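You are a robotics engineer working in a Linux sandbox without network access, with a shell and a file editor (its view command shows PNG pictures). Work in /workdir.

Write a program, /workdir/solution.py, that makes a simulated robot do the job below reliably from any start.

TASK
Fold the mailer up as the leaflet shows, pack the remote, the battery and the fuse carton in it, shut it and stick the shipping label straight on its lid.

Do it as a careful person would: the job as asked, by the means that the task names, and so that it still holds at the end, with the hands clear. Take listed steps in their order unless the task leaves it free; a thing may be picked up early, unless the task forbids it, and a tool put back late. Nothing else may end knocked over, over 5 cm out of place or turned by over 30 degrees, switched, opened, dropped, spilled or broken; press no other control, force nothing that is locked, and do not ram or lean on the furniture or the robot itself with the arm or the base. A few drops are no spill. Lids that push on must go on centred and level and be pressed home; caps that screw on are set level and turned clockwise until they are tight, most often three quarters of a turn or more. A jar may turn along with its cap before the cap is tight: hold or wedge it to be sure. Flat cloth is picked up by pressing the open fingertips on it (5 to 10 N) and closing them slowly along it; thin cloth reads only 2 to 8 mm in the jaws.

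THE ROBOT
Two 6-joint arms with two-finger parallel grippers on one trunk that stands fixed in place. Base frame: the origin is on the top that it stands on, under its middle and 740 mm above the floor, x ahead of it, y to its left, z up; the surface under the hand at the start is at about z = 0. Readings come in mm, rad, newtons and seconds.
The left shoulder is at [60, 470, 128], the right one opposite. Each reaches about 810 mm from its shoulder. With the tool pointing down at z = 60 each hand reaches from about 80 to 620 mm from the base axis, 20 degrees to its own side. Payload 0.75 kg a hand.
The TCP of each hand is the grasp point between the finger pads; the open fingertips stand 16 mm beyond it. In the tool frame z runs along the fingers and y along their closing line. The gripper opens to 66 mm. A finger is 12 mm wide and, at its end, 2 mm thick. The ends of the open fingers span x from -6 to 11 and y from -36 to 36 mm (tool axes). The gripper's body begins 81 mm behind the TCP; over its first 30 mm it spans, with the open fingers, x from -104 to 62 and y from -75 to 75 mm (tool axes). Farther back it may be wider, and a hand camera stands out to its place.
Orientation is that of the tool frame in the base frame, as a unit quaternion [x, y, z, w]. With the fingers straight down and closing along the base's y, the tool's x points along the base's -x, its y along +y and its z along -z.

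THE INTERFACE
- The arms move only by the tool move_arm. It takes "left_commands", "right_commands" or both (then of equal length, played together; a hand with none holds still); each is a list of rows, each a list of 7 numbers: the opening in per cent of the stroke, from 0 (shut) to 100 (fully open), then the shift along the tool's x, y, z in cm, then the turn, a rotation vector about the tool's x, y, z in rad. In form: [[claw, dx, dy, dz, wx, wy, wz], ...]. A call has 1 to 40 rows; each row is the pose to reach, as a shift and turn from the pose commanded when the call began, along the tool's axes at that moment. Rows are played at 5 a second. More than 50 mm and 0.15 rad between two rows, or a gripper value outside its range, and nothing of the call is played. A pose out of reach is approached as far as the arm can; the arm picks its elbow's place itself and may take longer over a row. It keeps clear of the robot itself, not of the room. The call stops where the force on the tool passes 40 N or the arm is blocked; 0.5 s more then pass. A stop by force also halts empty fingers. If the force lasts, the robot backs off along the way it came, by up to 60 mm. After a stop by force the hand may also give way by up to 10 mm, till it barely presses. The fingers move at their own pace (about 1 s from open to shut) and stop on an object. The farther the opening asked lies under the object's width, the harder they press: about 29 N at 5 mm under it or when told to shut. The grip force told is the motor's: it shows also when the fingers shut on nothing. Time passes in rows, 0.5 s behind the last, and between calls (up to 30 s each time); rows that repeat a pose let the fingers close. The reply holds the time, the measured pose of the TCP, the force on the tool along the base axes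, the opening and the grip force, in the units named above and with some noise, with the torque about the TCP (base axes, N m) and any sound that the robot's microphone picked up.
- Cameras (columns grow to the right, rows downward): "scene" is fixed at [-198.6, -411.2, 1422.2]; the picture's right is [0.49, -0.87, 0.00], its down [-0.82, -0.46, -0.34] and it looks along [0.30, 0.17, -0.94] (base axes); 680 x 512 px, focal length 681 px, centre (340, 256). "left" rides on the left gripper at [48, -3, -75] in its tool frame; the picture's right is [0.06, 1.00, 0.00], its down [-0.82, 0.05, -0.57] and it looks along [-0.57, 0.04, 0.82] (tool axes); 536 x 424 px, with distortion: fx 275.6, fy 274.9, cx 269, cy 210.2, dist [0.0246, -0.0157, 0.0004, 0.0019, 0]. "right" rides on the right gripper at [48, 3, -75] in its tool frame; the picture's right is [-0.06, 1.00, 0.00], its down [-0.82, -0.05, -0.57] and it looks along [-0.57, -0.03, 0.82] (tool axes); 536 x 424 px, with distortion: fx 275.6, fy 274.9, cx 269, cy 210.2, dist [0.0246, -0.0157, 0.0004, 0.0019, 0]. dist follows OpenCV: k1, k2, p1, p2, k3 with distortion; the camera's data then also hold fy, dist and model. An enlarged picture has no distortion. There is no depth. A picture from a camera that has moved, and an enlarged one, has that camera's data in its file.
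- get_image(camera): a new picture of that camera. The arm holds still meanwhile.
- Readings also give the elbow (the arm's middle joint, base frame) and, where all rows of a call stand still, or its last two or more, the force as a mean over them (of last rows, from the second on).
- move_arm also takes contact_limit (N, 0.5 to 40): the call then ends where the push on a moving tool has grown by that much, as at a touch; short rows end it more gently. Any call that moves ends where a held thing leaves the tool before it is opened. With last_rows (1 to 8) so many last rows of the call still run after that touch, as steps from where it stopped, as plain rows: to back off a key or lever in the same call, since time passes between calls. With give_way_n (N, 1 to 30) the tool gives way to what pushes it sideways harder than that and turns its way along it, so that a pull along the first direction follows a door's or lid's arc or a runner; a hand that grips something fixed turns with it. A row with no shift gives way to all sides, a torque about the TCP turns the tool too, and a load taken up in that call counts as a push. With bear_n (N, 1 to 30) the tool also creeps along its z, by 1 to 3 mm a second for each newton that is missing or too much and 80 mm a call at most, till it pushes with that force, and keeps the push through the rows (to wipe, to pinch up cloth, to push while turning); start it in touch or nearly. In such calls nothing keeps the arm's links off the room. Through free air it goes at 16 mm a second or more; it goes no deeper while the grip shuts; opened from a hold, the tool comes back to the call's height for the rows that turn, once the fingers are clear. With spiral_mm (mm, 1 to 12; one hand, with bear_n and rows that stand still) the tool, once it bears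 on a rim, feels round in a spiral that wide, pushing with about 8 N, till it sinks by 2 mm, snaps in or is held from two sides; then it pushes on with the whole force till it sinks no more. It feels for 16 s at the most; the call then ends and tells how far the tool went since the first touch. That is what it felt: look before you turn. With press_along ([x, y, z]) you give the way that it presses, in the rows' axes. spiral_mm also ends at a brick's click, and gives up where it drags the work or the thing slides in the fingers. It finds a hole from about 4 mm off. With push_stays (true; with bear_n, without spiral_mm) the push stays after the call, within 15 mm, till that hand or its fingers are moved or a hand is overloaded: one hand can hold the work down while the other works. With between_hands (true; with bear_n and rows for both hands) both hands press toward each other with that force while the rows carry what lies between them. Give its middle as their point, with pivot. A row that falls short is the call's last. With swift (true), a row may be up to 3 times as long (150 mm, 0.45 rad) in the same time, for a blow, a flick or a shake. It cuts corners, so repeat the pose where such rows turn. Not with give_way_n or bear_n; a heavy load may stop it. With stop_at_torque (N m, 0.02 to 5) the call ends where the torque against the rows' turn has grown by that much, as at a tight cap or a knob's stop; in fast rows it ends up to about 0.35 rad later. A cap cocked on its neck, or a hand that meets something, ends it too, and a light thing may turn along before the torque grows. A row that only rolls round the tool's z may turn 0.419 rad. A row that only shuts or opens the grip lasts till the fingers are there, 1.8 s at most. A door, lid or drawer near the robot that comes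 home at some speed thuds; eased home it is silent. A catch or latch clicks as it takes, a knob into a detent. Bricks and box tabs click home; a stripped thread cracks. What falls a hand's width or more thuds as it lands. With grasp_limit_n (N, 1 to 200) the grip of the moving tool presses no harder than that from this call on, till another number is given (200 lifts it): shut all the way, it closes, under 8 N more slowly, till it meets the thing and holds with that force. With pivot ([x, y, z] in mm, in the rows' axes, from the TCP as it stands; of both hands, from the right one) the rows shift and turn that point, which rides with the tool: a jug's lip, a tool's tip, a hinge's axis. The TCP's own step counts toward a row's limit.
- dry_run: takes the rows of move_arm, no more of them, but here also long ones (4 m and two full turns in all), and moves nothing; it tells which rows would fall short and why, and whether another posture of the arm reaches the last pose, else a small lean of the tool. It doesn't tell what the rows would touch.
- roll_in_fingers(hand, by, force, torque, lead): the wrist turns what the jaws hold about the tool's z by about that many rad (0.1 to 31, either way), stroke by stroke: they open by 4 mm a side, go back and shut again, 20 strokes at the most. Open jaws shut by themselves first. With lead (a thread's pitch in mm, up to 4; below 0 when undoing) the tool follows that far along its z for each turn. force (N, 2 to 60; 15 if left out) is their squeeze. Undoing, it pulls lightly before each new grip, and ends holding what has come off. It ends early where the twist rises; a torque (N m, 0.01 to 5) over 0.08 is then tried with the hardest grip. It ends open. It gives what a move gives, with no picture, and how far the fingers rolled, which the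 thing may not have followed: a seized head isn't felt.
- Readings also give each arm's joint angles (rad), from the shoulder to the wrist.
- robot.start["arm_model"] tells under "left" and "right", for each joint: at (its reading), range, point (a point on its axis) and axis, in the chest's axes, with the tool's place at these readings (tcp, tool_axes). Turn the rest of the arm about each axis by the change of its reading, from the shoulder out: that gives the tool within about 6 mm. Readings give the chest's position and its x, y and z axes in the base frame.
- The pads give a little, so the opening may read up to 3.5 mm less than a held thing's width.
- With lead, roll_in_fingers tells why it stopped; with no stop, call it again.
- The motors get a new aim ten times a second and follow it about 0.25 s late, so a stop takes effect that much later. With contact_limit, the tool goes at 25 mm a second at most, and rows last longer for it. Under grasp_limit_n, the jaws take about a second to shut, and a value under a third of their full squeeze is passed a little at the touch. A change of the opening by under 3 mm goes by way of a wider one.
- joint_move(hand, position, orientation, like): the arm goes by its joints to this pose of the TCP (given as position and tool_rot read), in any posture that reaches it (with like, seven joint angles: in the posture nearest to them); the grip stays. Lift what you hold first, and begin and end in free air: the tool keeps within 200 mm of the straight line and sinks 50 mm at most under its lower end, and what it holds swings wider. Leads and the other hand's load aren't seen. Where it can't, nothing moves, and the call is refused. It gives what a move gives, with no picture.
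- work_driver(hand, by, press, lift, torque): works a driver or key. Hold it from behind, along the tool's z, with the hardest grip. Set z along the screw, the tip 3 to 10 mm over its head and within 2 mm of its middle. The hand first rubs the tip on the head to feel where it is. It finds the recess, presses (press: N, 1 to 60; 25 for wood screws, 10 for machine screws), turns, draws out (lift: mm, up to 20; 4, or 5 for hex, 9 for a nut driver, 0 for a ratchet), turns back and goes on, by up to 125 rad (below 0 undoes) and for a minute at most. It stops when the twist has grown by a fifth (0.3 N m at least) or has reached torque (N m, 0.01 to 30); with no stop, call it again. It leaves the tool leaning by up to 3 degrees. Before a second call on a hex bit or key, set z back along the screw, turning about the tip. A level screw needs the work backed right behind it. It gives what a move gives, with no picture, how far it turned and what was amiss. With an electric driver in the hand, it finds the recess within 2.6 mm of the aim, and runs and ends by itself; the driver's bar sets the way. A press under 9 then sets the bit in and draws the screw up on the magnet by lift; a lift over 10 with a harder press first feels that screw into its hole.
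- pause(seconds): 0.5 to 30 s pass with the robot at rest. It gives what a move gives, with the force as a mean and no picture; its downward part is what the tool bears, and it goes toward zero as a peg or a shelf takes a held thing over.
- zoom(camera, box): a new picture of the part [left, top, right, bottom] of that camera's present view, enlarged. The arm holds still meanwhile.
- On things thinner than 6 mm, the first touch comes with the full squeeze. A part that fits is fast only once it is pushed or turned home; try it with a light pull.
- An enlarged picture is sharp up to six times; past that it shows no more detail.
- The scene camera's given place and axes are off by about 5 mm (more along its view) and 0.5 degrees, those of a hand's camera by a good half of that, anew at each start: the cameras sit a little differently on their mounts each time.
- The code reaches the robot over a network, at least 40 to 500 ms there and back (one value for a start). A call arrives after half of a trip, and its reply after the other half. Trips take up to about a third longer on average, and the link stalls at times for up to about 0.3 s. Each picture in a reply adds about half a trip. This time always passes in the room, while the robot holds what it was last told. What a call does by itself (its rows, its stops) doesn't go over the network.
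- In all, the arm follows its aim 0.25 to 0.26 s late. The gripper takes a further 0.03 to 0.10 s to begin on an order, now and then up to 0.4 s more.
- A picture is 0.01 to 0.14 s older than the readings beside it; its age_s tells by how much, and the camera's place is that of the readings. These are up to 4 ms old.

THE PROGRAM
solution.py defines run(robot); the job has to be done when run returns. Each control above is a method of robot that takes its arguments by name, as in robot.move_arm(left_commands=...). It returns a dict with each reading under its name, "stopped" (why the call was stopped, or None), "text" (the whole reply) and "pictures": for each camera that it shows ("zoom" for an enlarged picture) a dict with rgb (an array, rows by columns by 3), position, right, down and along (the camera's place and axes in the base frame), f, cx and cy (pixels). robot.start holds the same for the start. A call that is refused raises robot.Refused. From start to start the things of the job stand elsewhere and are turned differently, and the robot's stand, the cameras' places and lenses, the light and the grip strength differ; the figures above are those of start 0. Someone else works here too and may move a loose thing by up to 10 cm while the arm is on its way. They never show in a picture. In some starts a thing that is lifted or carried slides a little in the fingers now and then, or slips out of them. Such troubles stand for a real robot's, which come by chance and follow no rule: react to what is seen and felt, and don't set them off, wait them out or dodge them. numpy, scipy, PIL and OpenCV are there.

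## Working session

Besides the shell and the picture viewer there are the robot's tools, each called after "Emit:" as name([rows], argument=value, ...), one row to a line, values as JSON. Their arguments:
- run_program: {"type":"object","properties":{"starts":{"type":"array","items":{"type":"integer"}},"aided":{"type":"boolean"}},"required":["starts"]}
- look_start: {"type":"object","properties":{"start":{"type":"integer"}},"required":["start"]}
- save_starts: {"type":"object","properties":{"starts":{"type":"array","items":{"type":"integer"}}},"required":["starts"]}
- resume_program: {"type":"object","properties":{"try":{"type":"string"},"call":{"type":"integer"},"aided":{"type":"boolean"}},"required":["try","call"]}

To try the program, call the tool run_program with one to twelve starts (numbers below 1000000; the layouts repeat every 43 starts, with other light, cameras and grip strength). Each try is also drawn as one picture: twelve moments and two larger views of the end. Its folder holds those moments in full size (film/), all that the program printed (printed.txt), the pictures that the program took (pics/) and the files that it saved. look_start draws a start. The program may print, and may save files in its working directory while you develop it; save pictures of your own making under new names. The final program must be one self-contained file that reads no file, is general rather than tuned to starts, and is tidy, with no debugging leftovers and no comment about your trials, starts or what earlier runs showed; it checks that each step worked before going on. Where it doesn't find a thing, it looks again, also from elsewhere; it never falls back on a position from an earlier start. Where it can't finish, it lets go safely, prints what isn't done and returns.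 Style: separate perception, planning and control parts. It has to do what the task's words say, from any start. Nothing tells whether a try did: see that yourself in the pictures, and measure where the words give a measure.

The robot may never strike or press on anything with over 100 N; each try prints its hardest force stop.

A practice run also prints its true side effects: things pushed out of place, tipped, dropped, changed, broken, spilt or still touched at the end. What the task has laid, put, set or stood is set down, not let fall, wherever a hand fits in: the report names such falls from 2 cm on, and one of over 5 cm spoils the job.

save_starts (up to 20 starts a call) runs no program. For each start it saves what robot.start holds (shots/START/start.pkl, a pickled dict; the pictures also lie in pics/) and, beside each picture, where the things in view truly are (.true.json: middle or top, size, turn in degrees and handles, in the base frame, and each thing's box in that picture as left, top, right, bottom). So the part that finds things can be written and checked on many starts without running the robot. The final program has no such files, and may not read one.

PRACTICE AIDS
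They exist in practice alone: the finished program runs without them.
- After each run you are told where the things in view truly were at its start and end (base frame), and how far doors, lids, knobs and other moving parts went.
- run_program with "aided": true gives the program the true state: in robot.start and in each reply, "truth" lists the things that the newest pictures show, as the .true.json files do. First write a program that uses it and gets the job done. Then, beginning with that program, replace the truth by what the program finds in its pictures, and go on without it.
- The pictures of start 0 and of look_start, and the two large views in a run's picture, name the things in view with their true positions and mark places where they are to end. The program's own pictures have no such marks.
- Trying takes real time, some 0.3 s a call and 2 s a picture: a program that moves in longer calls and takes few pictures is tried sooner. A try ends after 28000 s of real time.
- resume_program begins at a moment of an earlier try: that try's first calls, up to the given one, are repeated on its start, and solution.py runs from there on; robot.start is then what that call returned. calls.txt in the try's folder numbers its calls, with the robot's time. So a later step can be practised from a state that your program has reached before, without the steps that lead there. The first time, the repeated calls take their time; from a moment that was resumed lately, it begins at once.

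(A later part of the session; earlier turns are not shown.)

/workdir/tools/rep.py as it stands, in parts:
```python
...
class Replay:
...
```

```bash
cd /workdir && cat exp/dev2.py; cat mk.sh; cat tools/mv.sh tools/out.sh tools/ed.py; ls tools runs | head -120
```

```text
# ---------------- development only ----------------
import pickle, os, sys, time, types, traceback
np.set_printoptions(precision=1, suppress=True, linewidth=200)
TRUE_NAMES = {'front': 'front wall', 'back': 'back wall', 'lid': 'lid', 'tuck': 'tuck flap'}
for _s, _w in ((1, 'right'), (-1, 'left')):
    for _k, _n in (('outer', 'outer wall'), ('rim', 'wall top'), ('inner', 'inner wall'), ('back ear', 'back ear'), ('front ear', 'front ear'), ('wing', 'lid wing')):
        TRUE_NAMES[_k, _s] = f'{_w} {_n}'
def short(n): return n[0].upper() if isinstance(n, str) else ''.join(w[0] for w in n[0].split()) + ('R' if n[1] > 0 else 'L')
def fmt(A, lim=2.5): return ' '.join(f'{short(n)}{a:.0f}' for n, a in A.items() if abs(a) > lim)
def fpose(F): return f'({F.p[0]:.0f},{F.p[1]:.0f},{F.yaw / DEG:.1f})'
def start_no(): return int(re.search(r'start(\d+)', os.getcwd())[1])
def true_angles(T):
    A = {}
    if 'mailer' in T and T['mailer']['tilt'] < 2:
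        R = rot_z(T['mailer']['yaw'] * DEG)
        for n, child, sign in (('front', 'front ear', -1), ('back', 'back ear', 1), ('lid', 'wing', 1)):
            for s in (1, -1):
                t = T.get('mailer ' + TRUE_NAMES[child, s])
                if t: a = np.array(t['axis']) @ R * -s * sign; A[n] = np.arctan2(a[2], a[1] * sign) / DEG; A[n] += 360 * (A[n] < -90)
        if 'mailer back wall' in T: A['back'] = T['mailer back wall']['now']
        if 'lid' in A:
            if 'back' in A: A['lid'] -= A['back']
            elif 'mailer lid' in T: A['back'] = A['lid'] - T['mailer lid']['now']
            else: del A['lid']
    return {**A, **{n: T['mailer ' + w]['now'] for n, w in TRUE_NAMES.items() if 'mailer ' + w in T}}
def chain_known(n, A): n = PANELS[n][0]; return n == 'floor' or (n in A and chain_known(n, A))
def true_pose(T, A):
    P, Q = [], []
    for n, w in TRUE_NAMES.items():
        if 'mailer ' + w in T and chain_known(n, A):
            u, v = PANELS[n][1]
            if not isinstance(n, str): v = {'back ear': 95, 'front ear': -95, 'wing': 186}.get(n[0], 0)
            P.append(panel_frame(n, A)((u, v, 1.5))[:2]); Q.append(T['mailer ' + w]['pivot'][:2])
    if 'mailer' in T:
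        t = T['mailer']; F = on_table(*t['centre'][:2], t['yaw'] * DEG)
        for u in (-60, 60): P.append((u, 0)); Q.append(F((u, 0, 0))[:2])
    if len(P) < 2: return None
    P, Q = np.array(P) @ (1, 1j), np.array(Q) @ (1, 1j)
    a = np.angle(((Q - Q.mean()) * (P - P.mean()).conj()).sum()); c = Q.mean() - P.mean() * np.exp(1j * a)
    return on_table(c.real, c.imag, a)
class Spy:
    def __init__(s, robot):
        s._r, s.start, s.Refused, s.n, s.log, s.t = robot, robot.start, robot.Refused, 0, [], 0
        s.T, s.fresh, s.G = {}, {}, None; s.keep('start', {}, robot.start)
    def keep(s, name, k, r):
        new = {t['name']: t for t in r.get('truth') or []}
        if name == 'move_arm': s.fresh = {}
        s.T.update(new); s.fresh.update(new); s.t = r.get('time_s', s.t); s.last = r if 'left_force' in r else s.last
        pics = {c: {a: b for a, b in p.items() if a != 'rgb'} for c, p in r['pictures'].items()} if name in ('start', 'get_image', 'zoom') else {}
        s.log.append((s.n, name, k if name != 'move_arm' else None, {**{a: r[a] for a in r if a != 'pictures'}, 'pictures': pics}))
    def __getattr__(s, name):
        def f(**k):
            r = getattr(s._r, name)(**k); s.n += 1; s.keep(name, k, r)
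            if name in ('move_arm', 'pause'):
                extra = [l[:150] for l in r['text'].split('\n') if l and not l.startswith(('left_', 'right_', 'chest', 'time_s', 'left joints', 'right joints', 'stops so far'))]
                if extra: say('   >>', s.n, extra)
            return r
        return f
def say(*a):
    print(*a, file=OUT, flush=True); print(*a, file=MOVES, flush=True)
def caller():
    f = sys._getframe(2)
    while f.f_code.co_name in ('hold', 'leave', 'swing'): f = f.f_back
    return f'{f.f_code.co_name}:{f.f_lineno}'
TAGS, DATA = {}, []
_go, _move, _perform, _look, _real_fit = Plan.go, Rig.move, Rig.perform, Rig.look, fit_mailer
def go(p, *a, **k): _go(p, *a, **k); TAGS[id(p.moves[-1][1])] = (p.moves[-1], caller())
def move(rig, ways, *a, tag=None, **k):
    tag = tag or caller()
    try: _move(rig, ways, *a, **k)
    finally:
        M = JOB.mailer.frame if JOB.mailer else Frame(); o = f'#{SPY.n} {SPY.t:.0f}s {tag}'
        for h in ways:
            arm = rig[h]; o += f' {h[0]}{M.local(arm.frame.p).round().astype(int)} e{(M.R.T @ (arm.frame.p - arm.aim.frame.p))} F{(M.R.T @ SPY.last[h + "_force"]).round().astype(int)} w{arm.width:.0f}'
        t = SPY.fresh.get('mailer')
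        print(re.sub(r'\[ ', '[', re.sub(' +', ' ', o)), '|', f"{t['centre']} {t['yaw']:.0f} t{t['tilt']}".replace('.0', '') if t else '', fmt(true_angles(SPY.fresh)), file=MOVES, flush=True)
def perform(rig, moves, frame=Frame()):
    for ways, how in moves:
        rig.move({h: [w.placed(frame) for w in some] for h, some in ways.items()}, tag=TAGS.get(id(how), (0, 'slide'))[1], **how)
def look(rig, hand):
    v = _look(rig, hand); v.n = SPY.n
    DATA.append(('view', SPY.n, hand, v.frame, v.q, rig[hand].mount, rig[hand].width, caller())); return v
Plan.go, Rig.move, Rig.perform, Rig.look = go, move, perform, look
def full_truth(guess):
    A = true_angles(SPY.fresh); F = true_pose(SPY.fresh, A)
    return guess.changed(SPY.G @ F, A) if F and SPY.G else None
def fit_mailer(views, expected, before):
    t = time.process_time(); got, doubt = _real_fit(views, expected, before); true = full_truth(got)
    DATA.append(('mailer', [v.n for v in views], *(m and m.changed() for m in (expected, before, true, got)), set(true_angles(SPY.fresh))))
    o = f'  #{SPY.n} {SPY.t:.0f}s {fpose(got.frame)} d{fpose(expected.frame.inverse() @ got.frame)} ' + fmt({n: a for n, a in got.angles.items() if max(abs(a - before.angles[n]), abs(a - expected.angles[n])) > 2.5}, -1)
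    if true:
        D, bad = true.frame.inverse() @ got.frame, fmt({n: a - true.angles[n] for n, a in got.angles.items() if n[0] not in ('rim', 'inner') or abs(a - true.angles[n]) > 9}, 4.5)
        if bad or np.linalg.norm(D.p) > 2 or abs(D.yaw) > 0.015: o += f' ERR{fpose(D)} ' + bad
    say(o + f' doubt{doubt:.2f}' * int(doubt > 0.025)); return got, doubt
def off_truth(name, F):
    t = SPY.T.get('shipping label' if name == 'label' else name)
    if F is None: return 'NONE'
    if not t or not SPY.G: return fpose(F)
    D = (SPY.G @ on_table(*t['centre'][:2], t['yaw'] * DEG)).inverse() @ F
    return 'err' + fpose(on_table(*D.p[:2], D.yaw if name == 'label' else wrap(2 * D.yaw) / 2))
def wrap_call(owner, name, after=None, before=None):
    f = getattr(owner, name) if owner else globals()[name]
    def g(*a, **k):
        if before: before(*a)
        r = f(*a, **k)
        if after: after(r, *a)
        return r
    setattr(owner, name, g) if owner else globals().__setitem__(name, g)
def gauge(r, job, views):
    F = true_pose(SPY.fresh, dict.fromkeys(PANELS, 0))
    if F: SPY.G = job.mailer.frame @ F.inverse()
    say('calib', len(job.rounds[-1]), '/', len(views), fpose(job.mailer.frame), 'gauge', F and fpose(F.inverse() @ job.mailer.frame))
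def checkpoint(tag):
    robot, JOB.rig.robot = JOB.rig.robot, None
    os.makedirs('ck', exist_ok=True); d = {k: v for k, v in JOB.__dict__.items() if not callable(v) or k == 'label'}; d['rig'] = {k: v for k, v in JOB.rig.__dict__.items() if k != 'scene'}
    if not os.path.exists('ck/fixed.pkl'):
        sc = View.__new__(View); sc.__dict__.update({k: v for k, v in JOB.rig.scene.__dict__.items() if k in ('focal', 'centre', 'dist', 'frame', 'free')})
        pickle.dump((JOB.fixed, sc), open('ck/fixed.pkl', 'wb'))
    del d['fixed']; pickle.dump((d, SPY.G, SPY.T), open(f'ck/{SPY.n}.pkl', 'wb')); JOB.rig.robot = robot
    say(f'@{SPY.n} {tag}')
def in_box():
    F = true_pose(SPY.T, {})
    return ' '.join(f"{k[:3]}{F.local(t['centre']).round()} {wrap(t['yaw'] * DEG - F.yaw) / DEG:.0f} t{t.get('tilt')}" for k, t in SPY.T.items() if k in (*ITEMS, 'shipping label')).replace('.', '') if F else ''
wrap_call(Job, 'calibrate', gauge)
wrap_call(Job, 'survey', lambda r, j: say('survey', *(n[:3] + ' ' + off_truth(n, F) for n, F in {**j.items, 'label': j.label}.items())))
wrap_call(Job, 'do_step', before=lambda j, step: checkpoint(step.__name__))
wrap_call(Job, 'slide_to', before=lambda j, goal: say('  slide to', goal * (1, 1, 1 / DEG)))
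wrap_call(Job, 'count', before=lambda j, *w: w[-1] in HANDS and say('  by', w[-1], f'slack {j.best_plan(pose_of(j.mailer.frame))[0]:.0f}'))
for _n in ('set_up', 'pack', 'stick'): wrap_call(Job, _n, (lambda r, j: say('  ', in_box())) if _n != 'set_up' else None, lambda j, n=_n: checkpoint(n))
wrap_call(None, 'find_thing', lambda r, v, n: say(f'  #{SPY.n} saw', n, off_truth(n, r)))
wrap_call(None, 'parking_place', lambda r, room, n, *a: say('  park', n, fpose(r)))
wrap_call(None, 'label_options', lambda r, *a: say('  label', r and (round(r[0][0]), r[0][1:])))
_run, _Job = run, Job
def limited(count): return lambda j, *w, most=None: count(j, *w, most=min(most or MOST, 3 * MOST + 2))
MOST = 2
def run(robot):
    global SPY, JOB, OUT, MOVES, Job, VARIANT
    mod = sys.modules['sol'] = types.ModuleType('sol')
    for n, c in list(globals().items()):
        if isinstance(c, type) and c.__module__ in (Spy.__module__, 'sol') and c is not Spy: c.__module__ = 'sol'; setattr(mod, c.__name__, c)
    SPY, OUT, MOVES, t0, VARIANT = Spy(robot), open('out.txt', 'w'), open('moves.txt', 'w'), time.time(), start_no()
    if RESUME:
        d, SPY.G, SPY.T = pickle.load(open(f'/workdir/runs/{RESUME[0]}/ck/{RESUME[1]}.pkl', 'rb')); SPY.n = RESUME[1]
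        JOB, rig = _Job.__new__(_Job), Rig.__new__(Rig); rig.__dict__.update(d['rig']); JOB.__dict__.update(d); JOB.rig, rig.robot = rig, SPY
        JOB.fixed, rig.scene = pickle.load(open(f'/workdir/runs/{RESUME[0]}/ck/fixed.pkl', 'rb')); JOB.tries.clear()
    else: JOB = _Job(SPY)
    for n in ('survey', 'set_up', 'fold', 'pack', 'shut', 'stick'):
        if n not in STAGES: setattr(JOB, n, lambda: None)
    Job = lambda robot: JOB
    _Job.count = limited(_Job.count)
    try: _run(SPY)
    except Exception: say(*[f'{f.name}:{f.lineno}' for f in traceback.extract_tb(sys.exc_info()[2])[-5:]], repr(sys.exc_info()[1])[:200]); print('CRASH')
    finally:
        Job = _Job
        say(f'END {SPY.t:.0f}s real {time.time() - t0:.0f}s', fmt(true_angles(SPY.T)))
        pickle.dump((SPY.log, DATA, SPY.G), open('log.pkl', 'wb')); print('\n' * 1990)
RESUME, STAGES = None, 'survey set_up fold pack shut stick'
#!/bin/bash
cd /workdir; cat src/*.py "$@" > solution.py; python3 -m py_compile solution.py; date
#!/bin/bash
# mv.sh run_start from to [parts regex]
awk -v a=$2 -v b=$3 '/^#/{n=substr($1,2)+0; if(n>=a&&n<=b)print}' /workdir/runs/$1/moves.txt | python3 -c "
import sys,re
for l in sys.stdin:
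    a,b=l.split('|'); a=re.sub(r'-?\d+\.\d*',lambda m:str(round(float(m[0]))),a); a=re.sub(r' \d+s \w*:',' :',a).replace(' ]',']')
    print(a.strip(),'|',*re.findall(r'\[.*\] \S+',b.replace(',','')),*re.findall(r'\b(?:${4:-[a-zA-Z]+})-?\d+',b))"
#!/bin/bash
# out.sh [run] : condensed logs of a batch
cd /workdir; N=${1:-$(ls runs | tail -1 | cut -c1-3)}; for R in runs/${N}*; do echo "== $R"; cat $R/out.txt <(grep -v '^ *$' $R/printed.txt) | cut -c1-${W:-200} | tr -s ' ' | tr '\n' ';' | sed 's/;@/\n@/g'; echo; done; date
def edit(path,*pairs):
    path='/workdir/'+path; s=open(path).read()
    for p in pairs:
        if len(p)==2:
            assert s.count(p[0])==1,(s.count(p[0]),p[0][:80]); s=s.replace(*p)
        else:
            a=s.index(p[0]); b=s.index(p[1],a) if p[1] else len(s); s=s[:a]+p[2]+s[b:]
    open(path,'w').write(s)
runs:
004_start25
005_start13
006_start22
006_start34
006_start42
007_start22
008_start22
009_start108
009_start22
009_start65
010_start22
010_start65
011_start108
011_start22
011_start65
012_start108
012_start22
012_start65
013_start108
013_start22
013_start65
014_start108
014_start22
014_start65
015_start108
015_start22
015_start65
016_start108
016_start22
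016_start65
017_start108
017_start22
017_start65
018_start108
018_start22
018_start65
019_start108
020_start108
020_start22
020_start65
021_start65
022_start65
023_start65
024_start65
025_start65
026_start108
026_start22
026_start65
027_start65
028_start65
029_start65
030_start65
031_start65
032_start0
032_start13
032_start2
032_start22
032_start37
032_start39
032_start5
032_start7
033_start0
033_start13
033_start15
033_start2
033_start22
033_start39
033_start5
033_start7
034_start39
034_start56
034_start58
034_start65

tools:
devtest.py
dry.py
dryall.sh
drysum.py
ed.py
fitk.py
fitm.py
fitp.py
last.sh
layouts.py
lid.sh
mont.py
mv.sh
out.sh
rep.py
solid.py
surv.py
```

```bash
cd /workdir && cat src/20_perception.py
```

```text
# ======================================================================
# Perception: pictures, outlines and the true places of cameras and hands
# ======================================================================
TABLE_COLOUR = vec(79, 100, 77)
MAP_CORNER, MAP_SHAPE, MAP_STEP = vec(-200, -760), (380, 260), 4


class View:
    """A picture, balanced on the table's colour, with its lens and the frame (right, down, along) it was taken from."""

    def __init__(self, picture, frame=None):
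        self.focal = vec(picture['f'], picture.get('fy', picture['f']))
        self.centre = vec(picture['cx'], picture['cy']) - 0.5
        self.dist = picture.get('dist')
        U, _, V = np.linalg.svd(np.c_[picture['right'], picture['down'], picture['along']])
        self.frame = frame or Frame(picture['position'], U @ V)
        self.rgb = cv2.GaussianBlur(picture['rgb'].astype('f4'), (0, 0), 0.7)
        red, green, blue = np.moveaxis(self.rgb, -1, 0)
        greenish = (green > 1.08 * red + 1) & (green > blue) & (green > 30)
        if greenish.mean() > 0.02:
            self.rgb *= TABLE_COLOUR / np.median(self.rgb[greenish][::7], 0)
        self.brightness, self.redness, self.greenness = (red + green + blue) / 3, red - green, green - np.maximum(red, blue)
        self.hue, self.warmth = self.redness / (red + green + 10), (green - blue) / (green + blue + 10)
        self.table = self.greenness > 0.08 * green + 2
        self.card = (self.hue > 0.05) & (self.warmth > 0.06) & (self.warmth < 0.36)
        self.free = np.ones(self.table.shape, 'u1')

    def project(self, points, frame=None):
        X = (frame or self.frame).local(points)
        depth = np.maximum(X[..., 2], 1)
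        x, y = X[..., 0] / depth, X[..., 1] / depth
        if self.dist is not None:
            k1, k2, p1, p2, _ = self.dist
            r = np.minimum(x * x + y * y, 2)
            gain, near = 1 + k1 * r + k2 * r * r, r < 2
            x, y = (x * gain + near * (2 * p1 * x * y + p2 * (r + 2 * x * x)),
                    y * gain + near * (p1 * (r + 2 * y * y) + 2 * p2 * x * y))
        return np.stack([x, y], -1) * self.focal + self.centre

    def hide(self, body):
        """Marks what a convex body covers as not to be seen."""
        hull = cv2.convexHull(self.project(body).astype('i4'))
        cv2.fillConvexPoly(self.free, hull, 0)
        cv2.polylines(self.free, [hull], True, 0, 12)

    def sample(self, image, at):
        """The image's values at rows of places; NaN where these are hidden or out of view."""
        at = np.clip(at, -9, 9999).astype('f4')
        return cv2.remap(np.where(self.free, image, np.nan).astype('f4'), at[..., 0], at[..., 1], cv2.INTER_LINEAR, borderValue=np.nan)

    def from_above(self, mask, grid):
        """Where a grid of places shows in the mask; places seen at a grazing angle don't count."""
        return (self.sample(mask, self.project(grid)) > 0.5) & (self.steepness(grid) > 0.29)

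    def steepness(self, points):
        ray = self.frame.p - points
        return ray[..., 2] / np.linalg.norm(ray, axis=-1)

    def colour_of(self, name):
        if name == 'remote':
            return (self.warmth > 0.38) & (self.hue > 0) & (self.brightness > 45)
        if name == 'fuse carton':
            return (self.warmth < -0.1) & (self.hue < -0.12)
        if name == 'label':
            return (self.brightness > 135) & (np.abs(self.hue) < 0.06) & (np.abs(self.warmth) < 0.09)
        return (self.brightness < 62) & (np.abs(self.hue) < 0.1) & (np.abs(self.warmth) < 0.14) & ~self.table


def map_cells(points):
    return (np.asarray(points)[..., :2] - MAP_CORNER) / MAP_STEP


def map_grid(z):
    row, column = np.indices(MAP_SHAPE)
    return np.stack([column * MAP_STEP + MAP_CORNER[0], row * MAP_STEP + MAP_CORNER[1], np.full(MAP_SHAPE, z)], -1)


def map_area(points, margin=0):
    """The map's cells within a margin of a polygon."""
    area, outline = np.zeros(MAP_SHAPE, 'u1'), [map_cells(points).round().astype('i4')]
    cv2.fillPoly(area, outline, 1)
    return cv2.polylines(area, outline, True, 1, 1 + 2 * margin // MAP_STEP) > 0


def map_discs(centres, radius):
    area = np.zeros(MAP_SHAPE, 'u1')
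    for centre in np.unique(map_cells(centres).round().astype(int), axis=0).tolist():
        cv2.circle(area, centre, radius // MAP_STEP, 1, -1)
    return area > 0


def clear_table(views):
    grid = map_grid(0)
    return np.any([view.from_above(view.table, grid) for view in views], 0)


def search(score, grid, outline, yaws):
    """The frame in which an outline best has high scores within it and low ones around, and how well, up to 1."""
    step = grid[0, 1, 0] - grid[0, 0, 0]
    half, best = int(np.linalg.norm(outline, axis=1).max() / step) + 4, (-np.inf,)
    for yaw in yaws * DEG:
        shape = np.zeros((2 * half + 1, 2 * half + 1), 'f4')
        cv2.fillPoly(shape, [np.round((outline[:, :2] @ rot_z(yaw)[:2, :2].T / step + half) * 16).astype('i4')], 1, shift=4)
        pattern = 2 * shape - cv2.dilate(shape, cv2.getStructuringElement(cv2.MORPH_ELLIPSE, (7, 7)))
        match = cv2.filter2D(score.astype('f4'), -1, pattern / np.abs(pattern).sum(), borderType=cv2.BORDER_CONSTANT)
        x, y, z = grid[np.unravel_index(match.argmax(), match.shape)]
        best = max(best, (match.max(), x, y, yaw, z))
    return on_table(*best[1:]), best[0]


def search_blank(view):
    grid = map_grid(0)[::2, ::2]
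    return search(1.0 * view.from_above(view.card, grid) - view.from_above(view.table, grid), grid, BLANK, np.arange(0, 360, 4))


def search_thing(views, name):
    """An item's or the label's rough frame, or None."""
    size, grid = (LABEL, map_grid(FEEDER[2])) if name == 'label' else (ITEMS[name], map_grid(ITEMS[name][2] - 3))
    hits, misses = 0, 9 * map_discs([np.zeros(3)], 48)
    for view in views:
        weight = view.steepness(grid) ** 4 * ~map_discs(list(SHOULDER.values()), 104)
        hits += weight * view.from_above(view.colour_of(name), grid)
        misses = misses + weight * view.from_above(view.table | view.card | (view.colour_of('feeder') & (name == 'label')), grid)
    filled = cv2.morphologyEx((hits > misses * (2 if name == 'battery' else 0.6)).astype('u1'), cv2.MORPH_CLOSE,
                              cv2.getStructuringElement(cv2.MORPH_ELLIPSE, (5, 5) if name == 'battery' else (9, 9)))
    frame, match = search(np.where(filled, 1, -1.0 * (misses > 0)), grid, rectangle(size - 3), np.arange(0, 180, 5))
    if match < 0.6:
        return None
    if name != 'label':
        return on_table(*frame.p[:2], frame.yaw)
    bare = np.any([view.from_above(view.table, grid) for view in views], 0)
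    return min((frame, frame @ on_table(0, 0, np.pi)), key=lambda turned: bare[map_area(feeder_outline(turned))].mean())


def edge_normals(view, points, directions, outward, frame=None):
    """Where edge points show in the picture, and the edge's outward normal there."""
    at = view.project(points, frame)
    t = view.project(points + directions, frame) - at
    normal = np.c_[t[:, 1], -t[:, 0]] / np.maximum(np.linalg.norm(t, axis=1), 1e-9)[:, None]
    return at, normal * np.sign(((view.project(points + outward, frame) - at) * normal).sum(1))[:, None]


def peaks(strength, offsets):
    """Each row's highest value and its place, found between the samples."""
    i = np.clip(strength.argmax(1), 1, len(offsets) - 2)
    a, b, c = (strength[np.arange(len(i)), i + k] for k in (-1, 0, 1))
    fine = np.clip((c - a) / np.maximum(2 * (2 * b - a - c), 1e-6), -0.5, 0.5)
    return b, offsets[i] + fine * (offsets[1] - offsets[0])


class Slab:
    """A flat thing's outline and thickness, and what in a view is above zero on it and below zero around it."""

    def __init__(self, outline, thickness, contrast, step):
        self.points, self.directions = along_edges(outline, step)
        self.thickness, self.contrast = thickness, contrast

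    def edges(self, view, frame, reach, camera=None):
        """Points of the silhouette, where an edge shows near each, and that edge's normal."""
        points, directions, up = frame(self.points), self.directions @ frame.R.T, frame.R[:, 2]
        outward = np.cross(directions, up)
        points += np.outer((((camera or view.frame).p - points) * outward).sum(1) < 0, up * self.thickness)
        at, normal = edge_normals(view, points, directions, outward, camera)
        offsets = np.arange(-reach - 3, reach + 3.1, 0.5)
        level = view.sample(self.contrast(view), at[:, None] + offsets[None, :, None] * normal[:, None])
        drop = np.where((level[:, :-12] > 3) & (level[:, 12:] < -3), level[:, 5:-7] - level[:, 7:-5], 0)
        strength, offset = peaks(np.nan_to_num(drop), offsets[6:-6])
        found = strength > 2
        return points[found], (at + offset[:, None] * normal)[found], normal[found]

    def fit(self, view, frame, reaches):
        """Moves the frame in its plane till the outline lies on the picture's edges. None if too little of it does."""
        def moved(x):
            return frame @ on_table(x[0], x[1], x[2] / 100)

        def misfit(x):
            return ((view.project(moved(x)(frame.local(points))) - seen) * normal).sum(1)

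        for reach in reaches:
            points, seen, normal = self.edges(view, frame, reach)
            if len(points) < 20:
                return None
            fit = least_squares(misfit, np.zeros(3), loss='cauchy', f_scale=reach / 5)
            frame = moved(fit.x)
        return frame if (np.abs(fit.fun) < 2.5).sum() > 0.4 * len(self.points) else None


SLABS = {name: Slab(rectangle(size), size[2], lambda view: 7 - view.greenness, 2) for name, size in ITEMS.items()}
SLABS['blank'] = Slab(np.c_[BLANK, np.zeros(len(BLANK))], CARD, lambda view: view.redness, 5)
SLABS['label'] = Slab(rectangle(LABEL), 0, lambda view: cv2.morphologyEx(view.rgb[..., 2].copy(), cv2.MORPH_CLOSE, np.ones((5, 5))) - 115, 2)


def find_blank(view):
    frame, match = search_blank(view)
    return SLABS['blank'].fit(view, frame, (8, 4, 3)) if match > 0.35 else None


def find_thing(view, name):
    rough = search_thing([view], name)
    return rough and SLABS[name].fit(view, rough, (14, 7, 4))


def locate_camera(view, mailer, trust=0.02):
    """The camera's true frame, from the flat mailer's outline, and the weights of that frame's errors."""
    def moved(x):
        return Frame(view.frame.p + x[:3], rot(x[3:] / 300) @ view.frame.R)

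    def misfit(x):
        return np.r_[((view.project(points, moved(x)) - seen) * normal).sum(1), x * trust]

    x = np.zeros(6)
    for reach in (40, 25, 15, 8, 4, 3):
        points, seen, normal = SLABS['blank'].edges(view, mailer, reach, moved(x))
        if len(points) < 60:
            return None
        fit = least_squares(misfit, x, loss='cauchy', f_scale=max(reach / 6, 0.6), x_scale=10, max_nfev=12)
        x = fit.x
    if np.median(np.abs(fit.fun)) > 0.6:
        return None
    spread = np.linalg.inv(fit.jac.T @ fit.jac) + np.eye(6) * 0.3 ** 2
    return moved(x), np.linalg.cholesky(np.linalg.inv(spread)).T


def finger_outline(opening):
    """The edges of both fingers that the hand's camera sees against the ground, in the hand's frame."""
    points, directions, outward = [], [], []
    for s in (1, -1):
        for start, ahead, out, steps in (((-5, 0, 0), (1, 0, 0), (0, -1, 1), np.arange(2, 8.1, 0.5)),
                                         ((-5, 0, 0), (-0.36, 0.114, -1), (-1, -1, 0), np.arange(2, 25, 2)),
                                         ((5, 1.5, 0), (0.27, 0.45, -1), (1, 0, 0), np.arange(2, 25, 2))):
            mirror = vec(1, s, 1)
            points += [(vec(*start) + (0, opening / 2, 0) + vec(*ahead) * k) * mirror for k in steps]
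            directions += [vec(*ahead) * mirror] * len(steps)
            outward += [vec(*out) * mirror] * len(steps)
    return np.array(points), np.array(directions), np.array(outward)


def fit_mount(views, mount, opening):
    """The camera's frame in its hand's frame, from where the dark fingers show."""
    brightest = np.log(np.max([view.rgb[..., :2].sum(-1) for view in views], 0) + 30)
    points, directions, outward = finger_outline(opening)
    for reach in (28, 14, 6, 3):
        at, normal = edge_normals(views[0], points, directions, outward, mount)
        offsets = np.arange(-reach - 1, reach + 1.1, 0.5)
        level = views[0].sample(brightest if reach > 6 else np.exp(brightest), at[:, None] + offsets[None, :, None] * normal[:, None])
        _, offset = peaks(np.nan_to_num(level[:, 4:] - level[:, :-4]), offsets[2:-2])

        def misfit(x):
            return ((views[0].project(points, mount.shifted(x)) - at) * normal).sum(1) - offset

        mount = mount.shifted(least_squares(misfit, np.zeros(3), loss='soft_l1', f_scale=reach / 6).x)
    return mount


class ArmModel:
    """Where a hand truly is for the angles that its motors read."""
    SPREAD = vec(15, 15, 15, 50, 40, 50, 6, 6, 6, 5, 5, 3, 5, 5, 5, 5)

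    def __init__(self, hand, errors=np.zeros(16)):
        self.hand, self.errors = hand, errors
        tilt = rot(vec(*errors[9:11], 0) / 1000)
        self.stand = Frame(errors[6:9] + SHOULDER[hand] - tilt @ SHOULDER[hand], tilt)
        self.camera_turn = Frame(R=rot(errors[13:16] / 1000))

    def offsets(self, q):
        out = UPPER_ARM * np.sin(q[1] + CRANK) + FOREARM * np.sin(q[1] + q[2])
        sag = vec(0, self.errors[11] * (out - 400) / 100, 0, 0, self.errors[12] * np.sin(q[1] + q[2] + q[4]), 0)
        return (self.errors[:6] + sag) / 1000

    def frame(self, q):
        return self.stand @ forward(self.hand, q + self.offsets(q)) @ Frame(TIP)

    def angles(self, frame):
        q = inverse(self.hand, self.stand.inverse() @ frame @ Frame(-TIP))
        return q - self.offsets(q - self.offsets(q))


def fit_arms(rounds, mounts):
    """Both arms' errors, and the mailer's shift in the last round, that explain where the cameras were found to be."""
    def unpack(x):
        shifts = [on_table(dx, dy, turn / 1000) for dx, dy, turn in x[32:].reshape(-1, 3)]
        return {'left': ArmModel('left', x[:16]), 'right': ArmModel('right', x[16:32])}, shifts

    def misfit(x):
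        models, shifts = unpack(x)
        rows = [x / np.r_[ArmModel.SPREAD, ArmModel.SPREAD, [25] * 3 * len(rounds)]]
        for sightings, shift in zip(rounds, shifts):
            for hand, q, found, weights in sightings:
                expected, found = models[hand].frame(q) @ models[hand].camera_turn @ mounts[hand], shift @ found
                rows.append(weights @ np.r_[expected.p - found.p, 300 * cv2.Rodrigues(expected.R @ found.R.T)[0].ravel()])
        return np.concatenate(rows)

    fit = least_squares(misfit, np.zeros(32 + 3 * len(rounds)), max_nfev=6, x_scale=100)
    models, shifts = unpack(least_squares(misfit, fit.x, loss='soft_l1', f_scale=3, max_nfev=4).x)
    return models, shifts[-1]
```

```bash
cd /workdir && cat tools/rep.py tools/surv.py tools/solid.py; W=160 tools/out.sh 034 | cut -c1-900
```

```text
"""offline replay helpers"""
import sys,os,pickle,glob,json,time,types,numpy as np
from PIL import Image
sol=types.ModuleType('sol'); sys.modules['sol']=sol
exec(compile(''.join(open(f).read() for f in sorted(glob.glob('/workdir/src/*.py'))),'/workdir/solution.py','exec'),sol.__dict__)
globals().update({k:v for k,v in sol.__dict__.items() if not k.startswith('__')})
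np.set_printoptions(precision=1,suppress=True,linewidth=200)
def short(n): return n[0].upper() if isinstance(n, str) else ''.join(w[0] for w in n[0].split()) + ('R' if n[1] > 0 else 'L')
def fmt(A, lim=2.5): return ' '.join(f'{short(n)}{a:.0f}' for n, a in A.items() if abs(a) > lim)
def fpose(F): return f'({F.p[0]:.0f},{F.p[1]:.0f},{F.yaw / DEG:.1f})' if F else 'NONE'
class Replay:
    class Refused(Exception): pass
    def __init__(s,d):
        s.d=d if '/' in d else '/workdir/runs/'+d; s.log,s.data,s.G=pickle.load(open(s.d+'/log.pkl','rb')); s.i=0; s.byn={e[0]:e for e in s.log}
        s.files={}
        for c in('left','right','zoom'):
            ns=[e[0] for e in s.log[1:] if c in e[3]['pictures']]; fs=sorted(glob.glob(f'{s.d}/pics/*_{c}.png'),key=lambda f:int(os.path.basename(f).split('_')[0]))
            s.files.update({(n,c):f for n,f in zip(ns[::-1],fs[::-1])})
        s.views={e[1]:e for e in s.data if e[0]=='view'}
    @property
    def start(s): return s.reply(0)
    def reply(s,n):
        r=dict(s.byn[n][3]); r['pictures']={c:{**p,'rgb':np.array(Image.open(s.files.get((n,c),f'{s.d}/pics/000_{c}.png')).convert('RGB'))} for c,p in r['pictures'].items()}; return r
    def next(s,name):
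        s.i+=1; assert s.log[s.i][1]==name,(s.i,name,s.log[s.i][1]); return s.reply(s.log[s.i][0])
    def move_arm(s,**k): return s.next('move_arm')
    def get_image(s,**k): return s.next('get_image')
    def zoom(s,**k): return s.next('zoom')
    def truth(s,n): return {t['name']:t for e in s.log if e[0]<=n for t in e[3].get('truth') or []}
    def view(s,n):
        _,_,hand,frame,q,mount,width,_=s.views[n]; v=View(s.reply(n)['pictures'][hand],frame); v.hand,v.q,v.n,v.grip=hand,q,n,frame@mount.inverse()
        for f in both_fingers(FINGER,width): v.hide(v.grip(f))
        return v
    def err(s,name,F,n):
        t=s.truth(n)['shipping label' if name=='label' else name]
        if F is None: return None
        D=(s.G@on_table(*t['centre'][:2],t['yaw']*DEG)).inverse()@F
        return on_table(*D.p[:2],D.yaw if name=='label' else wrap(2*D.yaw)/2)
def save(name,tiles,cols,scale=1):
    tiles=[np.clip(t,0,255).astype('u1') for t in tiles]; tiles+=[0*tiles[0]]*(-len(tiles)%cols)
    im=np.vstack([np.hstack(tiles[i:i+cols]) for i in range(0,len(tiles),cols)])
    Image.fromarray(cv2.resize(im,None,fx=scale,fy=scale,interpolation=cv2.INTER_AREA if scale<1 else cv2.INTER_CUBIC)).save(name)

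_d=open('/workdir/exp/dev2.py').read(); exec(_d[_d.index('TRUE_NAMES = '):_d.index('def short')]+_d[_d.index('def true_angles'):_d.index('class Spy')])
def true_mailer(R,n):
    T={t['name']:t for k in (n-1,n) for t in R.byn[k][3].get('truth') or []}; A=true_angles(T); F=true_pose(T,A); return (R.G@F if F and R.G else None),A
from rep import *
tiles=[]
for d in sys.argv[1:]:
    r=Replay(d); job=Job(r); keep=[]; os_=Job.search
    job.search=lambda n,v:(keep.append(v),os_(job,n,v))[1]; t=time.time()
    try: job.survey()
    except AssertionError: print(d,'needs more views',len(keep)); continue
    print(d.split('/')[-1],*(n[:3]+fpose(r.err(n,F,17)) for n,F in {**job.items,'label':job.label}.items()),f'{time.time()-t:.0f}s')
    g=map_grid(8); S=np.array([[v.sample(v.rgb[...,c],v.project(g)) for c in range(3)] for v in keep[0]])
    import warnings; warnings.simplefilter('ignore'); im=np.nan_to_num(np.moveaxis(np.nanmedian(S,0),0,-1))*1.3
    for n,(h,D) in job.room.things.items(): im[abs(D-2)<3]=(255,0,0) if n=='tall' else (255,255,255)
    tiles.append(im.transpose(1,0,2)[::-1,::-1])
save('/tmp/a.png',tiles,4)
from rep import *
_d=open('/workdir/tools/dry.py').read(); exec(_d[_d.index('class Solid'):_d.index('class Fake')])
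TYP=BEST_STATION+corners((-40,30),(-80,80),np.array((-10,10))*DEG)
def pgap(w,A,n): return gapb(parts(w),[(panel_frame(n,A),PS[n])])
def slack(ws): return reach_slack({'right':ws},TYP).min()
== runs/034_start39
calib 10 / 10 (394,61,98.5) gauge (2,-2,0.4);survey rem err(-4,-1,2.6) bat err(-1,1,0.6) fus err(-7,0,-27.4) lab err(0,3,-7.4)
@17 set_up; slide to [285. 75. -83.]; #21 saw remote err(-2,-3,0.1); #23 saw remote err(-1,-4,0.6); park remote (38,260,-32.1); #35 saw battery err(0,-0,0.0); #37 saw battery err(0,1,-0.7); park battery (249,425,83.6); >> 49 ['stopped in row 8 (right hand): the force on the tool passed its limit at 40 N (the readings are from after the stop); the commanded pose is now the m; #53 100s (393,59,98.7) d(15,2,28.4) ; #61 125s (395,37,72.8) d(-2,-6,1.9) ; #69 152s (396,29,65.5) d(-1,-5,1.3) ; >> 73 ['stopped in row 6 (left hand): the force on the tool passed its limit at 40 N (the readings are from after the stop); the commanded pose is now the me; #77 178s (386,19,48.6) d(49,-1,54.6) ; >> 78 ['right hand out of reach, approached as far as the arm can: row 10 (row 10: the arm is stretched; short by 18.0 mm and 0.07 rad)']; #85 208s (379,17,43.0) d(41,7,49.6) rL0; #88 212s (379,17,43.0) d(0,-0,
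== runs/034_start56
calib 10 / 10 (178,52,-107.4) gauge (-3,-7,0.0);survey rem err(-1,3,3.0) bat err(-80,119,35.0) fus err(0,2,-8.0) lab err(-1,2,-1.0)
@17 set_up; slide to [300. 75. -83.]; >> 21 ['stopped in row 8 (left hand): the force on the tool passed its limit at 40 N (the readings are from after the stop); the commanded pose is now the me; #25 51s (177,52,-107.4) d(8,-125,-24.4) L-3 feL3; #28 57s (176,53,-107.5) d(-0,-1,-0.1) ; >> 31 ['stopped in row 8 (left hand): the force on the tool passed its limit at 40 N (the readings are from after the stop); the commanded pose is now the me; #35 80s (177,52,-107.4) d(8,-125,-24.4) ; #38 86s (176,53,-107.5) d(-0,-1,-0.2) ; #46 112s (301,75,-83.5) d(1,1,-0.5) feR2 wR2 feL3;calib 8 / 8 (302,73,-83.4) gauge (-5,-5,-0.0)
@58 raise_front; by right slack 24; #72 165s (304,73,-83.7) d(1,2,-0.3) F85 feR-5 feL-6
@72 raise_back; by left slack 12; #92 219s (305,73,-82.9) d(0,1,0.8) B79 L5 wL8
@92 fold_ears; by left slack 22; #106 263s (313,72,-90.7) d(2,8,-7.8) F84 B65 L2 iL0 beL78 feL2
@106 fold_ears; by left slack 33; #116 295s (323,71,-98.4) d(1,10,-7.7) F84 feL3
@116 fold_ears; by left slack 40;END 302s real 550s F84 B64 L3 feR-7 beL79 feL3 wL8;Stopped: this kept failing: fold ears left. Not done: folding the mailer, packing the items, shutting the lid, sticking the label on.;
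== runs/034_start58
calib 10 / 10 (365,-43,-81.2) gauge (2,-5,-0.4);survey rem err(-0,0,-1.6) bat err(317,-40,-38.6) fus err(0,-0,3.4) lab err(-2,0,-0.6)
@17 set_up; slide to [300. 30. -83.]; #20 saw remote err(0,2,-0.4); #22 saw remote err(0,3,0.1); #29 saw remote err(-2,2,-0.4); #31 saw remote err(0,-3,-0.9); park remote (565,280,-151.3); >> 44 ['stopped in row 8 (left hand): the force on the tool passed its limit at 40 N (the readings are from after the stop); the commanded pose is now the me; #48 96s (365,-43,-81.1) d(80,56,1.9) ; #51 101s (365,-43,-81.1) d(-0,0,-0.0) ; >> 54 ['stopped in row 8 (left hand): the force on the tool passed its limit at 40 N (the readings are from after the stop); the commanded pose is now the me; #58 121s (365,-43,-81.1) d(80,56,1.9) ; #61 126s (365,-43,-81.1) d(-0,-0,-0.1) ; >> 64 ['stopped in row 8 (left hand): the force on the tool passed its limit at 40 N (the readings are from after the stop); the commanded pose is now the me; #68 147s (365,-42,-81.1) d(80,55,1.9) ; #71 151s (365,-43,-81.1) d(0,0,-0.
== runs/034_start65
calib 10 / 10 (285,46,-89.7) gauge (5,-3,-0.8);survey rem err(-8,2,5.8) bat err(1,2,1.8) fus err(0,-0,-5.2) lab err(-1,-2,-3.2)
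@17 set_up; slide to [285. 90. -83.]; #21 saw remote err(-0,1,-0.2); #23 saw remote err(0,2,-0.6); park remote (534,328,73.6); #34 saw fuse carton err(-0,-0,-0.0); #36 saw fuse carton err(-1,-0,0.8); park fuse carton (99,277,-18.9); >> 48 ['stopped in row 8 (left hand): the force on the tool passed its limit at 45 N (the readings are from after the stop); the commanded pose is now the me; #52 108s (285,46,-89.6) d(44,-5,-6.6) ; >> 55 ['stopped in row 8 (left hand): the force on the tool passed its limit at 45 N (the readings are from after the stop); the commanded pose is now the me; #59 130s (285,46,-89.6) d(44,-5,-6.6) ; >> 62 ['stopped in row 8 (left hand): the force on the tool passed its limit at 45 N (the readings are from after the stop); the commanded pose is now the me; #66 151s (285,46,-89.6) d(44,-5,-6.6) ; >> 69 ['stopped in row 8 (left hand): the force on the tool passed its
@93 raise_front; by right slack 7; #107 248s (285,87,-84.7) d(-1,2,-0.3) F88 T3 feR-19 feL-19
@107 raise_back; by left slack 34; #127 301s (285,87,-83.8) d(-0,-0,0.8) F84 B80 L2 T-8 wL11
@127 fold_ears; by left slack 17; >> 136 ['stopped in row 18 (right hand): the force on the tool passed its limit at 43 N (the readings are from after the stop); the commanded pose is now the; #140 343s (317,70,-91.3) d(21,30,-7.4) F88 B66 L-2 beL78 feL3; #143 350s (317,70,-91.4) d(-0,0,-0.1) F88 B66 L-2 beL79 feL4
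@143 fold_ears; by left slack 33; #153 380s (323,66,-95.9) d(4,6,-4.5) F87 feL8
@153 fold_ears; by left slack 40;END 387s real 672s F87 B65 T-8 feR-19 beL78 feL8 wL12;Stopped: this kept failing: fold ears left. Not done: folding the mailer, packing the items, shutting the lid, sticking the label on.;
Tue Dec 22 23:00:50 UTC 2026
```

```bash
cd /workdir && grep -n "^#4[2-6] " runs/034_start58/moves.txt | cut -c1-260; grep -n "^#\(19\|2[0-2]\|4[0-3]\) " runs/034_start56/moves.txt | cut -c1-260; cd tools; python3 -c "
from rep import *
R=Replay('034_start58'); print(R.byn[44][3]['text'][:1500])"
```

```text
34:#42 83s slide l[-176 -81 127] e[-1.7 1.2 -2.9] F[7 3 1] w0 r[175 81 126] e[0.7 -1. -3.8] F[0 1 2] w0 | [369, -40, 2] -81 t0 
35:#43 85s slide l[-176 -81 14] e[-2.3 1.3 -2. ] F[1 0 3] w0 r[172 80 15] e[-1.7 -2.2 -0.8] F[0 1 2] w0 | [369, -40, 2] -81 t0 
37:#44 87s slide l[-166 -76 1] e[0. 0. 0.] F[3 2 0] w0 r[170 75 2] e[0. 0. 0.] F[2 -5 0] w0 | [369, -40, 2] -81 t0 
38:#45 91s let_go:1663 l[-168 -77 168] e[-2.1 -1.7 -1.8] F[-1 1 -4] w12 r[170 79 166] e[0.1 3.4 -3.9] F[1 0 -3] w12 | [369, -40, 2] -81 t0 
39:#46 96s go_home:1709 l[-229 42 251] e[-2.2 -1. 0.5] F[0 0 -4] w66 r[232 -11 247] e[1.9 2. -3.4] F[-4 5 2] w66 | [369, -40, 2] -81 t0 
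11:#19 36s slide l[-176 -82 129] e[-2.2 0.3 -0.7] F[4 4 1] w0 r[176 83 125] e[1.8 1. -4.9] F[0 -1 0] w0 | [183, 47, 2] -107 t0 
12:#20 38s slide l[-176 -83 13] e[-2.1 -1.1 -2.5] F[0 0 2] w0 r[177 85 12] e[3.4 2.9 -3.6] F[-1 0 2] w0 | [183, 47, 2] -107 t0 
14:#21 41s slide l[-176 -80 0] e[0. 0. 0.] F[0 2 -1] w0 r[171 82 -2] e[0. 0. 0.] F[-8 -3 1] w0 | [183, 47, 2] -107 t0 
15:#22 45s let_go:1663 l[-177 -82 171] e[-1.6 -2. 0.8] F[2 -1 -4] w12 r[174 81 171] e[2.9 -0.6 1.2] F[1 -1 -5] w12 | [183, 47, 2] -107 t0 
30:#40 97s slide l[-176 -82 15] e[-1.6 0. -0.9] F[1 0 3] w0 r[177 85 18] e[2.9 3.3 1.6] F[-2 -1 3] w0 | [183, 47, 2] -107 t0 
31:#41 100s slide l[-153 -64 0] e[0.7 0.4 0.4] F[-5 -4 1] w0 r[159 66 -2] e[5. 1.8 -2.2] F[9 3 4] w0 | [182, 44, 2] -108 t0 
32:#42 104s slide l[-171 -12 -1] e[-0.1 -0.3 -0.5] F[-5 -9 6] w0 r[56 233 -2] e[1.7 -1. -2.1] F[12 -2 6] w0 | [306, 70, 2] -84 t0 
33:#43 106s slide l[-172 -11 133] e[-0.5 0.7 3.4] F[1 0 -3] w0 r[54 232 125] e[0.1 -1.4 -4.8] F[1 0 -4] w0 | [307, 69, 2] -83 t0 
time_s: 87.1
left_position: [268.5, 114.2, 15.2]
left_tool_rot: [-0.251, 0.959, -0.125, 0.045]
left_force: [1.9, -2.3, -0.1]
left_moment: [-0.1, -0.03, 0.01]
left_width: 0.0
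left_gripper_force: 0.0
left_joint angles: [1.052, 0.253, 0.0, 2.03, -0.04, 0.595, 1.593]
left_elbow: [126.7, 353.1, 405.3]
right_position: [466.3, -191.2, 19.9]
right_tool_rot: [0.895, -0.414, 0.068, -0.15]
right_force: [-4.8, -2.4, -0.5]
right_moment: [0.08, -0.19, 0.0]
right_width: 0.0
right_gripper_force: 24.6
right_joint angles: [0.585, 0.429, 0.0, 1.731, 0.068, 0.651, -1.738]
right_elbow: [208.5, -371.2, 375.5]
left joints allow a turn about the tool's z of: [4.538, -1.396]
right joints allow a turn about the tool's z of: [4.712, -1.222]
chest position: [-0.1, -0.0, 127.9]
chest axes: [[1.0, 0.0, 0.0], [0.0, 1.0, 0.0], [0.0, 0.0, 1.0]]
stops so far: 1, the hardest at 40 N
stopped in row 8 (left hand): the force on the tool passed its limit at 40 N (the readings are from after the stop); the commanded pose is now the measured one
```

```bash
cd /workdir && tools/mv.sh 034_start39 46 84 'ZZ' | cut -c1-170; cd tools; python3 -c "
from rep import *
np.set_printoptions(precision=2)
R=Replay('034_start39')
for n in list(range(69,90)):
    r=R.byn[n][3]
    if 'left_joint angles' in r and R.byn[n][1]=='move_arm': print(n,np.array(r['left_joint angles']),np.array(r['right_joint angles']),r['text'].split('\n')[-1][:90]*('chest' not in r['text'].split('\n')[-1] and 'so far' not in r['text'].split('\n')[-1]))
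"
```

```text
#46 :1709 l[209 -67 253] e[-1 1 3] F[4 6 -5] w66 r[-214 108 250] e[0 0 0] F[0 0 0] w66 | [392 59 2] 98
#47 86s slide l[173 -80 130] e[-1 2 0] F[-4 -5 1] w0 r[-175 82 126] e[-1 0 -4] F[0 2 0] w0 | [392 59 2] 98
#48 88s slide l[172 -80 18] e[-2 2 2] F[-1 0 3] w0 r[-173 83 15] e[1 1 -1] F[1 -1 2] w0 | [392 59 2] 98
#49 90s slide l[160 -69 0] e[0 0 0] F[-1 2 -2] w0 r[-161 71 1] e[0 0 0] F[3 -2 0] w0 | [391 57 2] 98
#50 :1663 l[164 -71 171] e[3 -2 1] F[0 0 -4] w12 r[-163 72 170] e[-2 1 0] F[0 0 -4] w12 | [391 57 2] 98
#51 :1709 l[224 35 254] e[3 -1 4] F[0 8 -5] w66 r[-242 -9 251] e[-5 1 1] F[6 -2 3] w66 | [391 57 2] 98
#54 109s slide l[177 -85 131] e[3 -2 1] F[-4 -6 1] w0 r[-178 84 133] e[-4 2 3] F[-1 -1 2] w0 | [391 57 2] 98
#55 111s slide l[177 -87 19] e[3 -4 4] F[0 -1 4] w0 r[-178 83 19] e[-4 1 3] F[0 -1 4] w0 | [391 57 2] 98
#56 113s slide l[154 -63 0] e[0 1 0] F[-2 -2 0] w0 r[-156 66 1] e[-2 2 1] F[-8 9 5] w0 | [391 58 2] 99
#57 115s slide l[90 -121 0] e[3 3 0] F[12 10 8] w0 r[-130 130 1] e[-5 -4 1] F[3 -3 -1] w0 | [392 36 2] 73
#58 118s slide l[89 -125 128] e[2 -2 -2] F[0 0 -4] w0 r[-127 135 128] e[-2 1 -2] F[1 -2 -3] w0 | [392 34 2] 72
#59 :1709 l[227 35 250] e[2 -1 0] F[0 -2 -3] w66 r[-235 -5 252] e[-2 0 2] F[2 0 -2] w66 | [392 34 2] 72
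#62 137s slide l[179 -81 127] e[5 1 -3] F[2 8 -1] w0 r[-178 81 130] e[-4 -1 0] F[-1 0 1] w0 | [392 34 2] 72
#63 138s slide l[178 -84 20] e[4 -2 4] F[0 -2 2] w0 r[-175 81 18] e[-1 -1 2] F[1 0 2] w0 | [392 34 2] 72
#64 140s slide l[164 -68 0] e[10 -4 0] F[4 -12 6] w0 r[-156 68 1] e[-2 3 1] F[-7 4 4] w0 | [394 35 2] 73
#65 142s slide l[137 -86 0] e[1 0 0] F[6 8 6] w0 r[-150 82 1] e[-2 -6 1] F[-6 0 5] w0 | [395 26 2] 66
#66 144s slide l[137 -87 125] e[1 -1 -5] F[0 0 -4] w0 r[-149 86 127] e[-1 -2 -3] F[0 0 -3] w0 | [394 27 2] 65
#67 :1709 l[213 63 247] e[0 2 -3] F[0 -8 2] w66 r[-238 -35 255] e[0 -2 5] F[3 -1 0] w66 | [394 27 2] 65
#70 163s slide l[175 83 128] e[1 1 -2] F[-2 -9 -1] w0 r[-13 -143 129] e[-12 3 -1] F[-5 2 0] w0 | [394 27 2] 65
#71 165s slide l[176 83 15] e[2 1 -1] F[0 0 3] w0 r[-7 -147 10] e[-7 -1 -6] F[-11 3 0] w0 | [394 27 2] 65
#72 167s slide l[163 65 0] e[9 0 0] F[10 14 14] w0 r[-5 -138 2] e[-4 -15 2] F[10 -13 8] w0 | [394 27 2] 65
#73 169s slide l[161 25 0] e[0 0 0] F[-2 -5 5] w0 r[-43 -116 10] e[0 0 0] F[-8 3 0] w0 | [384 17 2] 48
#74 :1663 l[154 28 168] e[-8 3 -2] F[1 0 -4] w12 r[-39 -117 166] e[4 -1 -4] F[-10 5 -4] w12 | [384 17 2] 48
#75 :1709 l[49 227 252] e[-4 -5 2] F[3 -1 -2] w66 r[-11 -222 245] e[0 2 -5] F[4 4 1] w66 | [384 17 2] 48
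#78 192s slide l[179 105 190] e[4 23 60] F[0 -1 2] w0 r[-6 -143 144] e[-6 3 14] F[-4 1 -1] w0 | [384 17 2] 48
#79 193s slide l[201 91 80] e[27 9 64] F[0 -1 2] w0 r[-7 -143 23] e[-7 3 7] F[-6 0 0] w0 | [384 17 2] 48
#80 196s slide l[183 114 37] e[29 49 37] F[2 -7 -2] w0 r[-4 -112 5] e[-4 11 5] F[-1 0 -1] w0 | [384 17 2] 48
#81 199s slide l[63 138 5] e[-42 193 5] F[0 -5 -3] w0 r[-132 -28 4] e[4 9 4] F[7 0 1] w0 | [376 16 2] 43
#82 202s slide l[30 141 144] e[-75 197 14] F[0 0 -3] w0 r[-131 -24 139] e[6 12 9] F[-1 -1 -4] w0 | [376 16 2] 43
#83 :1709 l[47 278 324] e[38 49 74] F[-8 3 -8] w66 r[-9 -221 260] e[-16 10 10] F[4 4 1] w66 | [376 16 2] 43
70 [ 0.65  0.03  0.    1.84 -0.01  0.97  1.59] [ 0.74  1.    0.    0.26  0.01  1.64 -1.68] 
71 [ 0.65  0.2   0.    2.04 -0.01  0.6   1.59] [ 0.74  0.99  0.    0.67  0.01  1.26 -1.7 ] 
72 [ 0.67  0.3   0.    1.96 -0.04  0.6   1.64] [ 0.76  0.95  0.    0.78 -0.02  1.16 -1.64] 
73 [0.64 0.4  0.   1.78 0.02 0.67 1.55] [ 0.77  0.73  0.    1.17 -0.02  0.97 -1.63] stopped in row 6 (left hand): the force on the tool passed its limit at 40 N (the readings
74 [0.65 0.21 0.   1.47 0.02 1.19 1.57] [ 0.77  0.68  0.    0.74 -0.02  1.45 -1.64] 
75 [ 0.5   0.17  0.    1.22  0.17  1.69 -1.28] [ 0.79 -0.06  0.    1.54  0.08  1.55 -0.59] 
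78 [0.56 0.17 0.   1.43 0.1  1.37 0.11] [ 0.73  0.97  0.    0.23  0.01  1.88 -1.63] 
79 [0.51 0.31 0.   1.61 0.12 1.06 0.02] [ 0.73  0.86  0.    0.85  0.    1.38 -1.63] 
80 [0.55 0.31 0.   1.77 0.11 0.94 0.05] [ 0.79  0.88  0.    0.87  0.    1.34 -1.59] 
81 [0.86 0.29 0.   1.92 0.04 0.79 0.39] [ 0.97  0.44  0.    1.67 -0.03  0.98 -1.38] 
82 [0.94 0.1  0.   1.68 0.04 1.2  0.48] [ 0.98  0.29  0.    1.43 -0.02  1.38 -1.4 ] 
83 [ 0.53  0.25  0.    0.85 -0.07  2.04 -2.5 ] [ 0.76 -0.08  0.    1.5   0.1   1.61 -0.67] 
86 [ 0.64  0.49  0.    0.51 -0.1   2.17 -2.52] [ 0.77 -0.07  0.    1.49  0.08  1.59 -0.54] 
89 [0.59 0.2  0.   1.42 0.12 1.38 0.11] [ 0.74  0.73  0.    0.7   0.    1.65 -1.65] 
```

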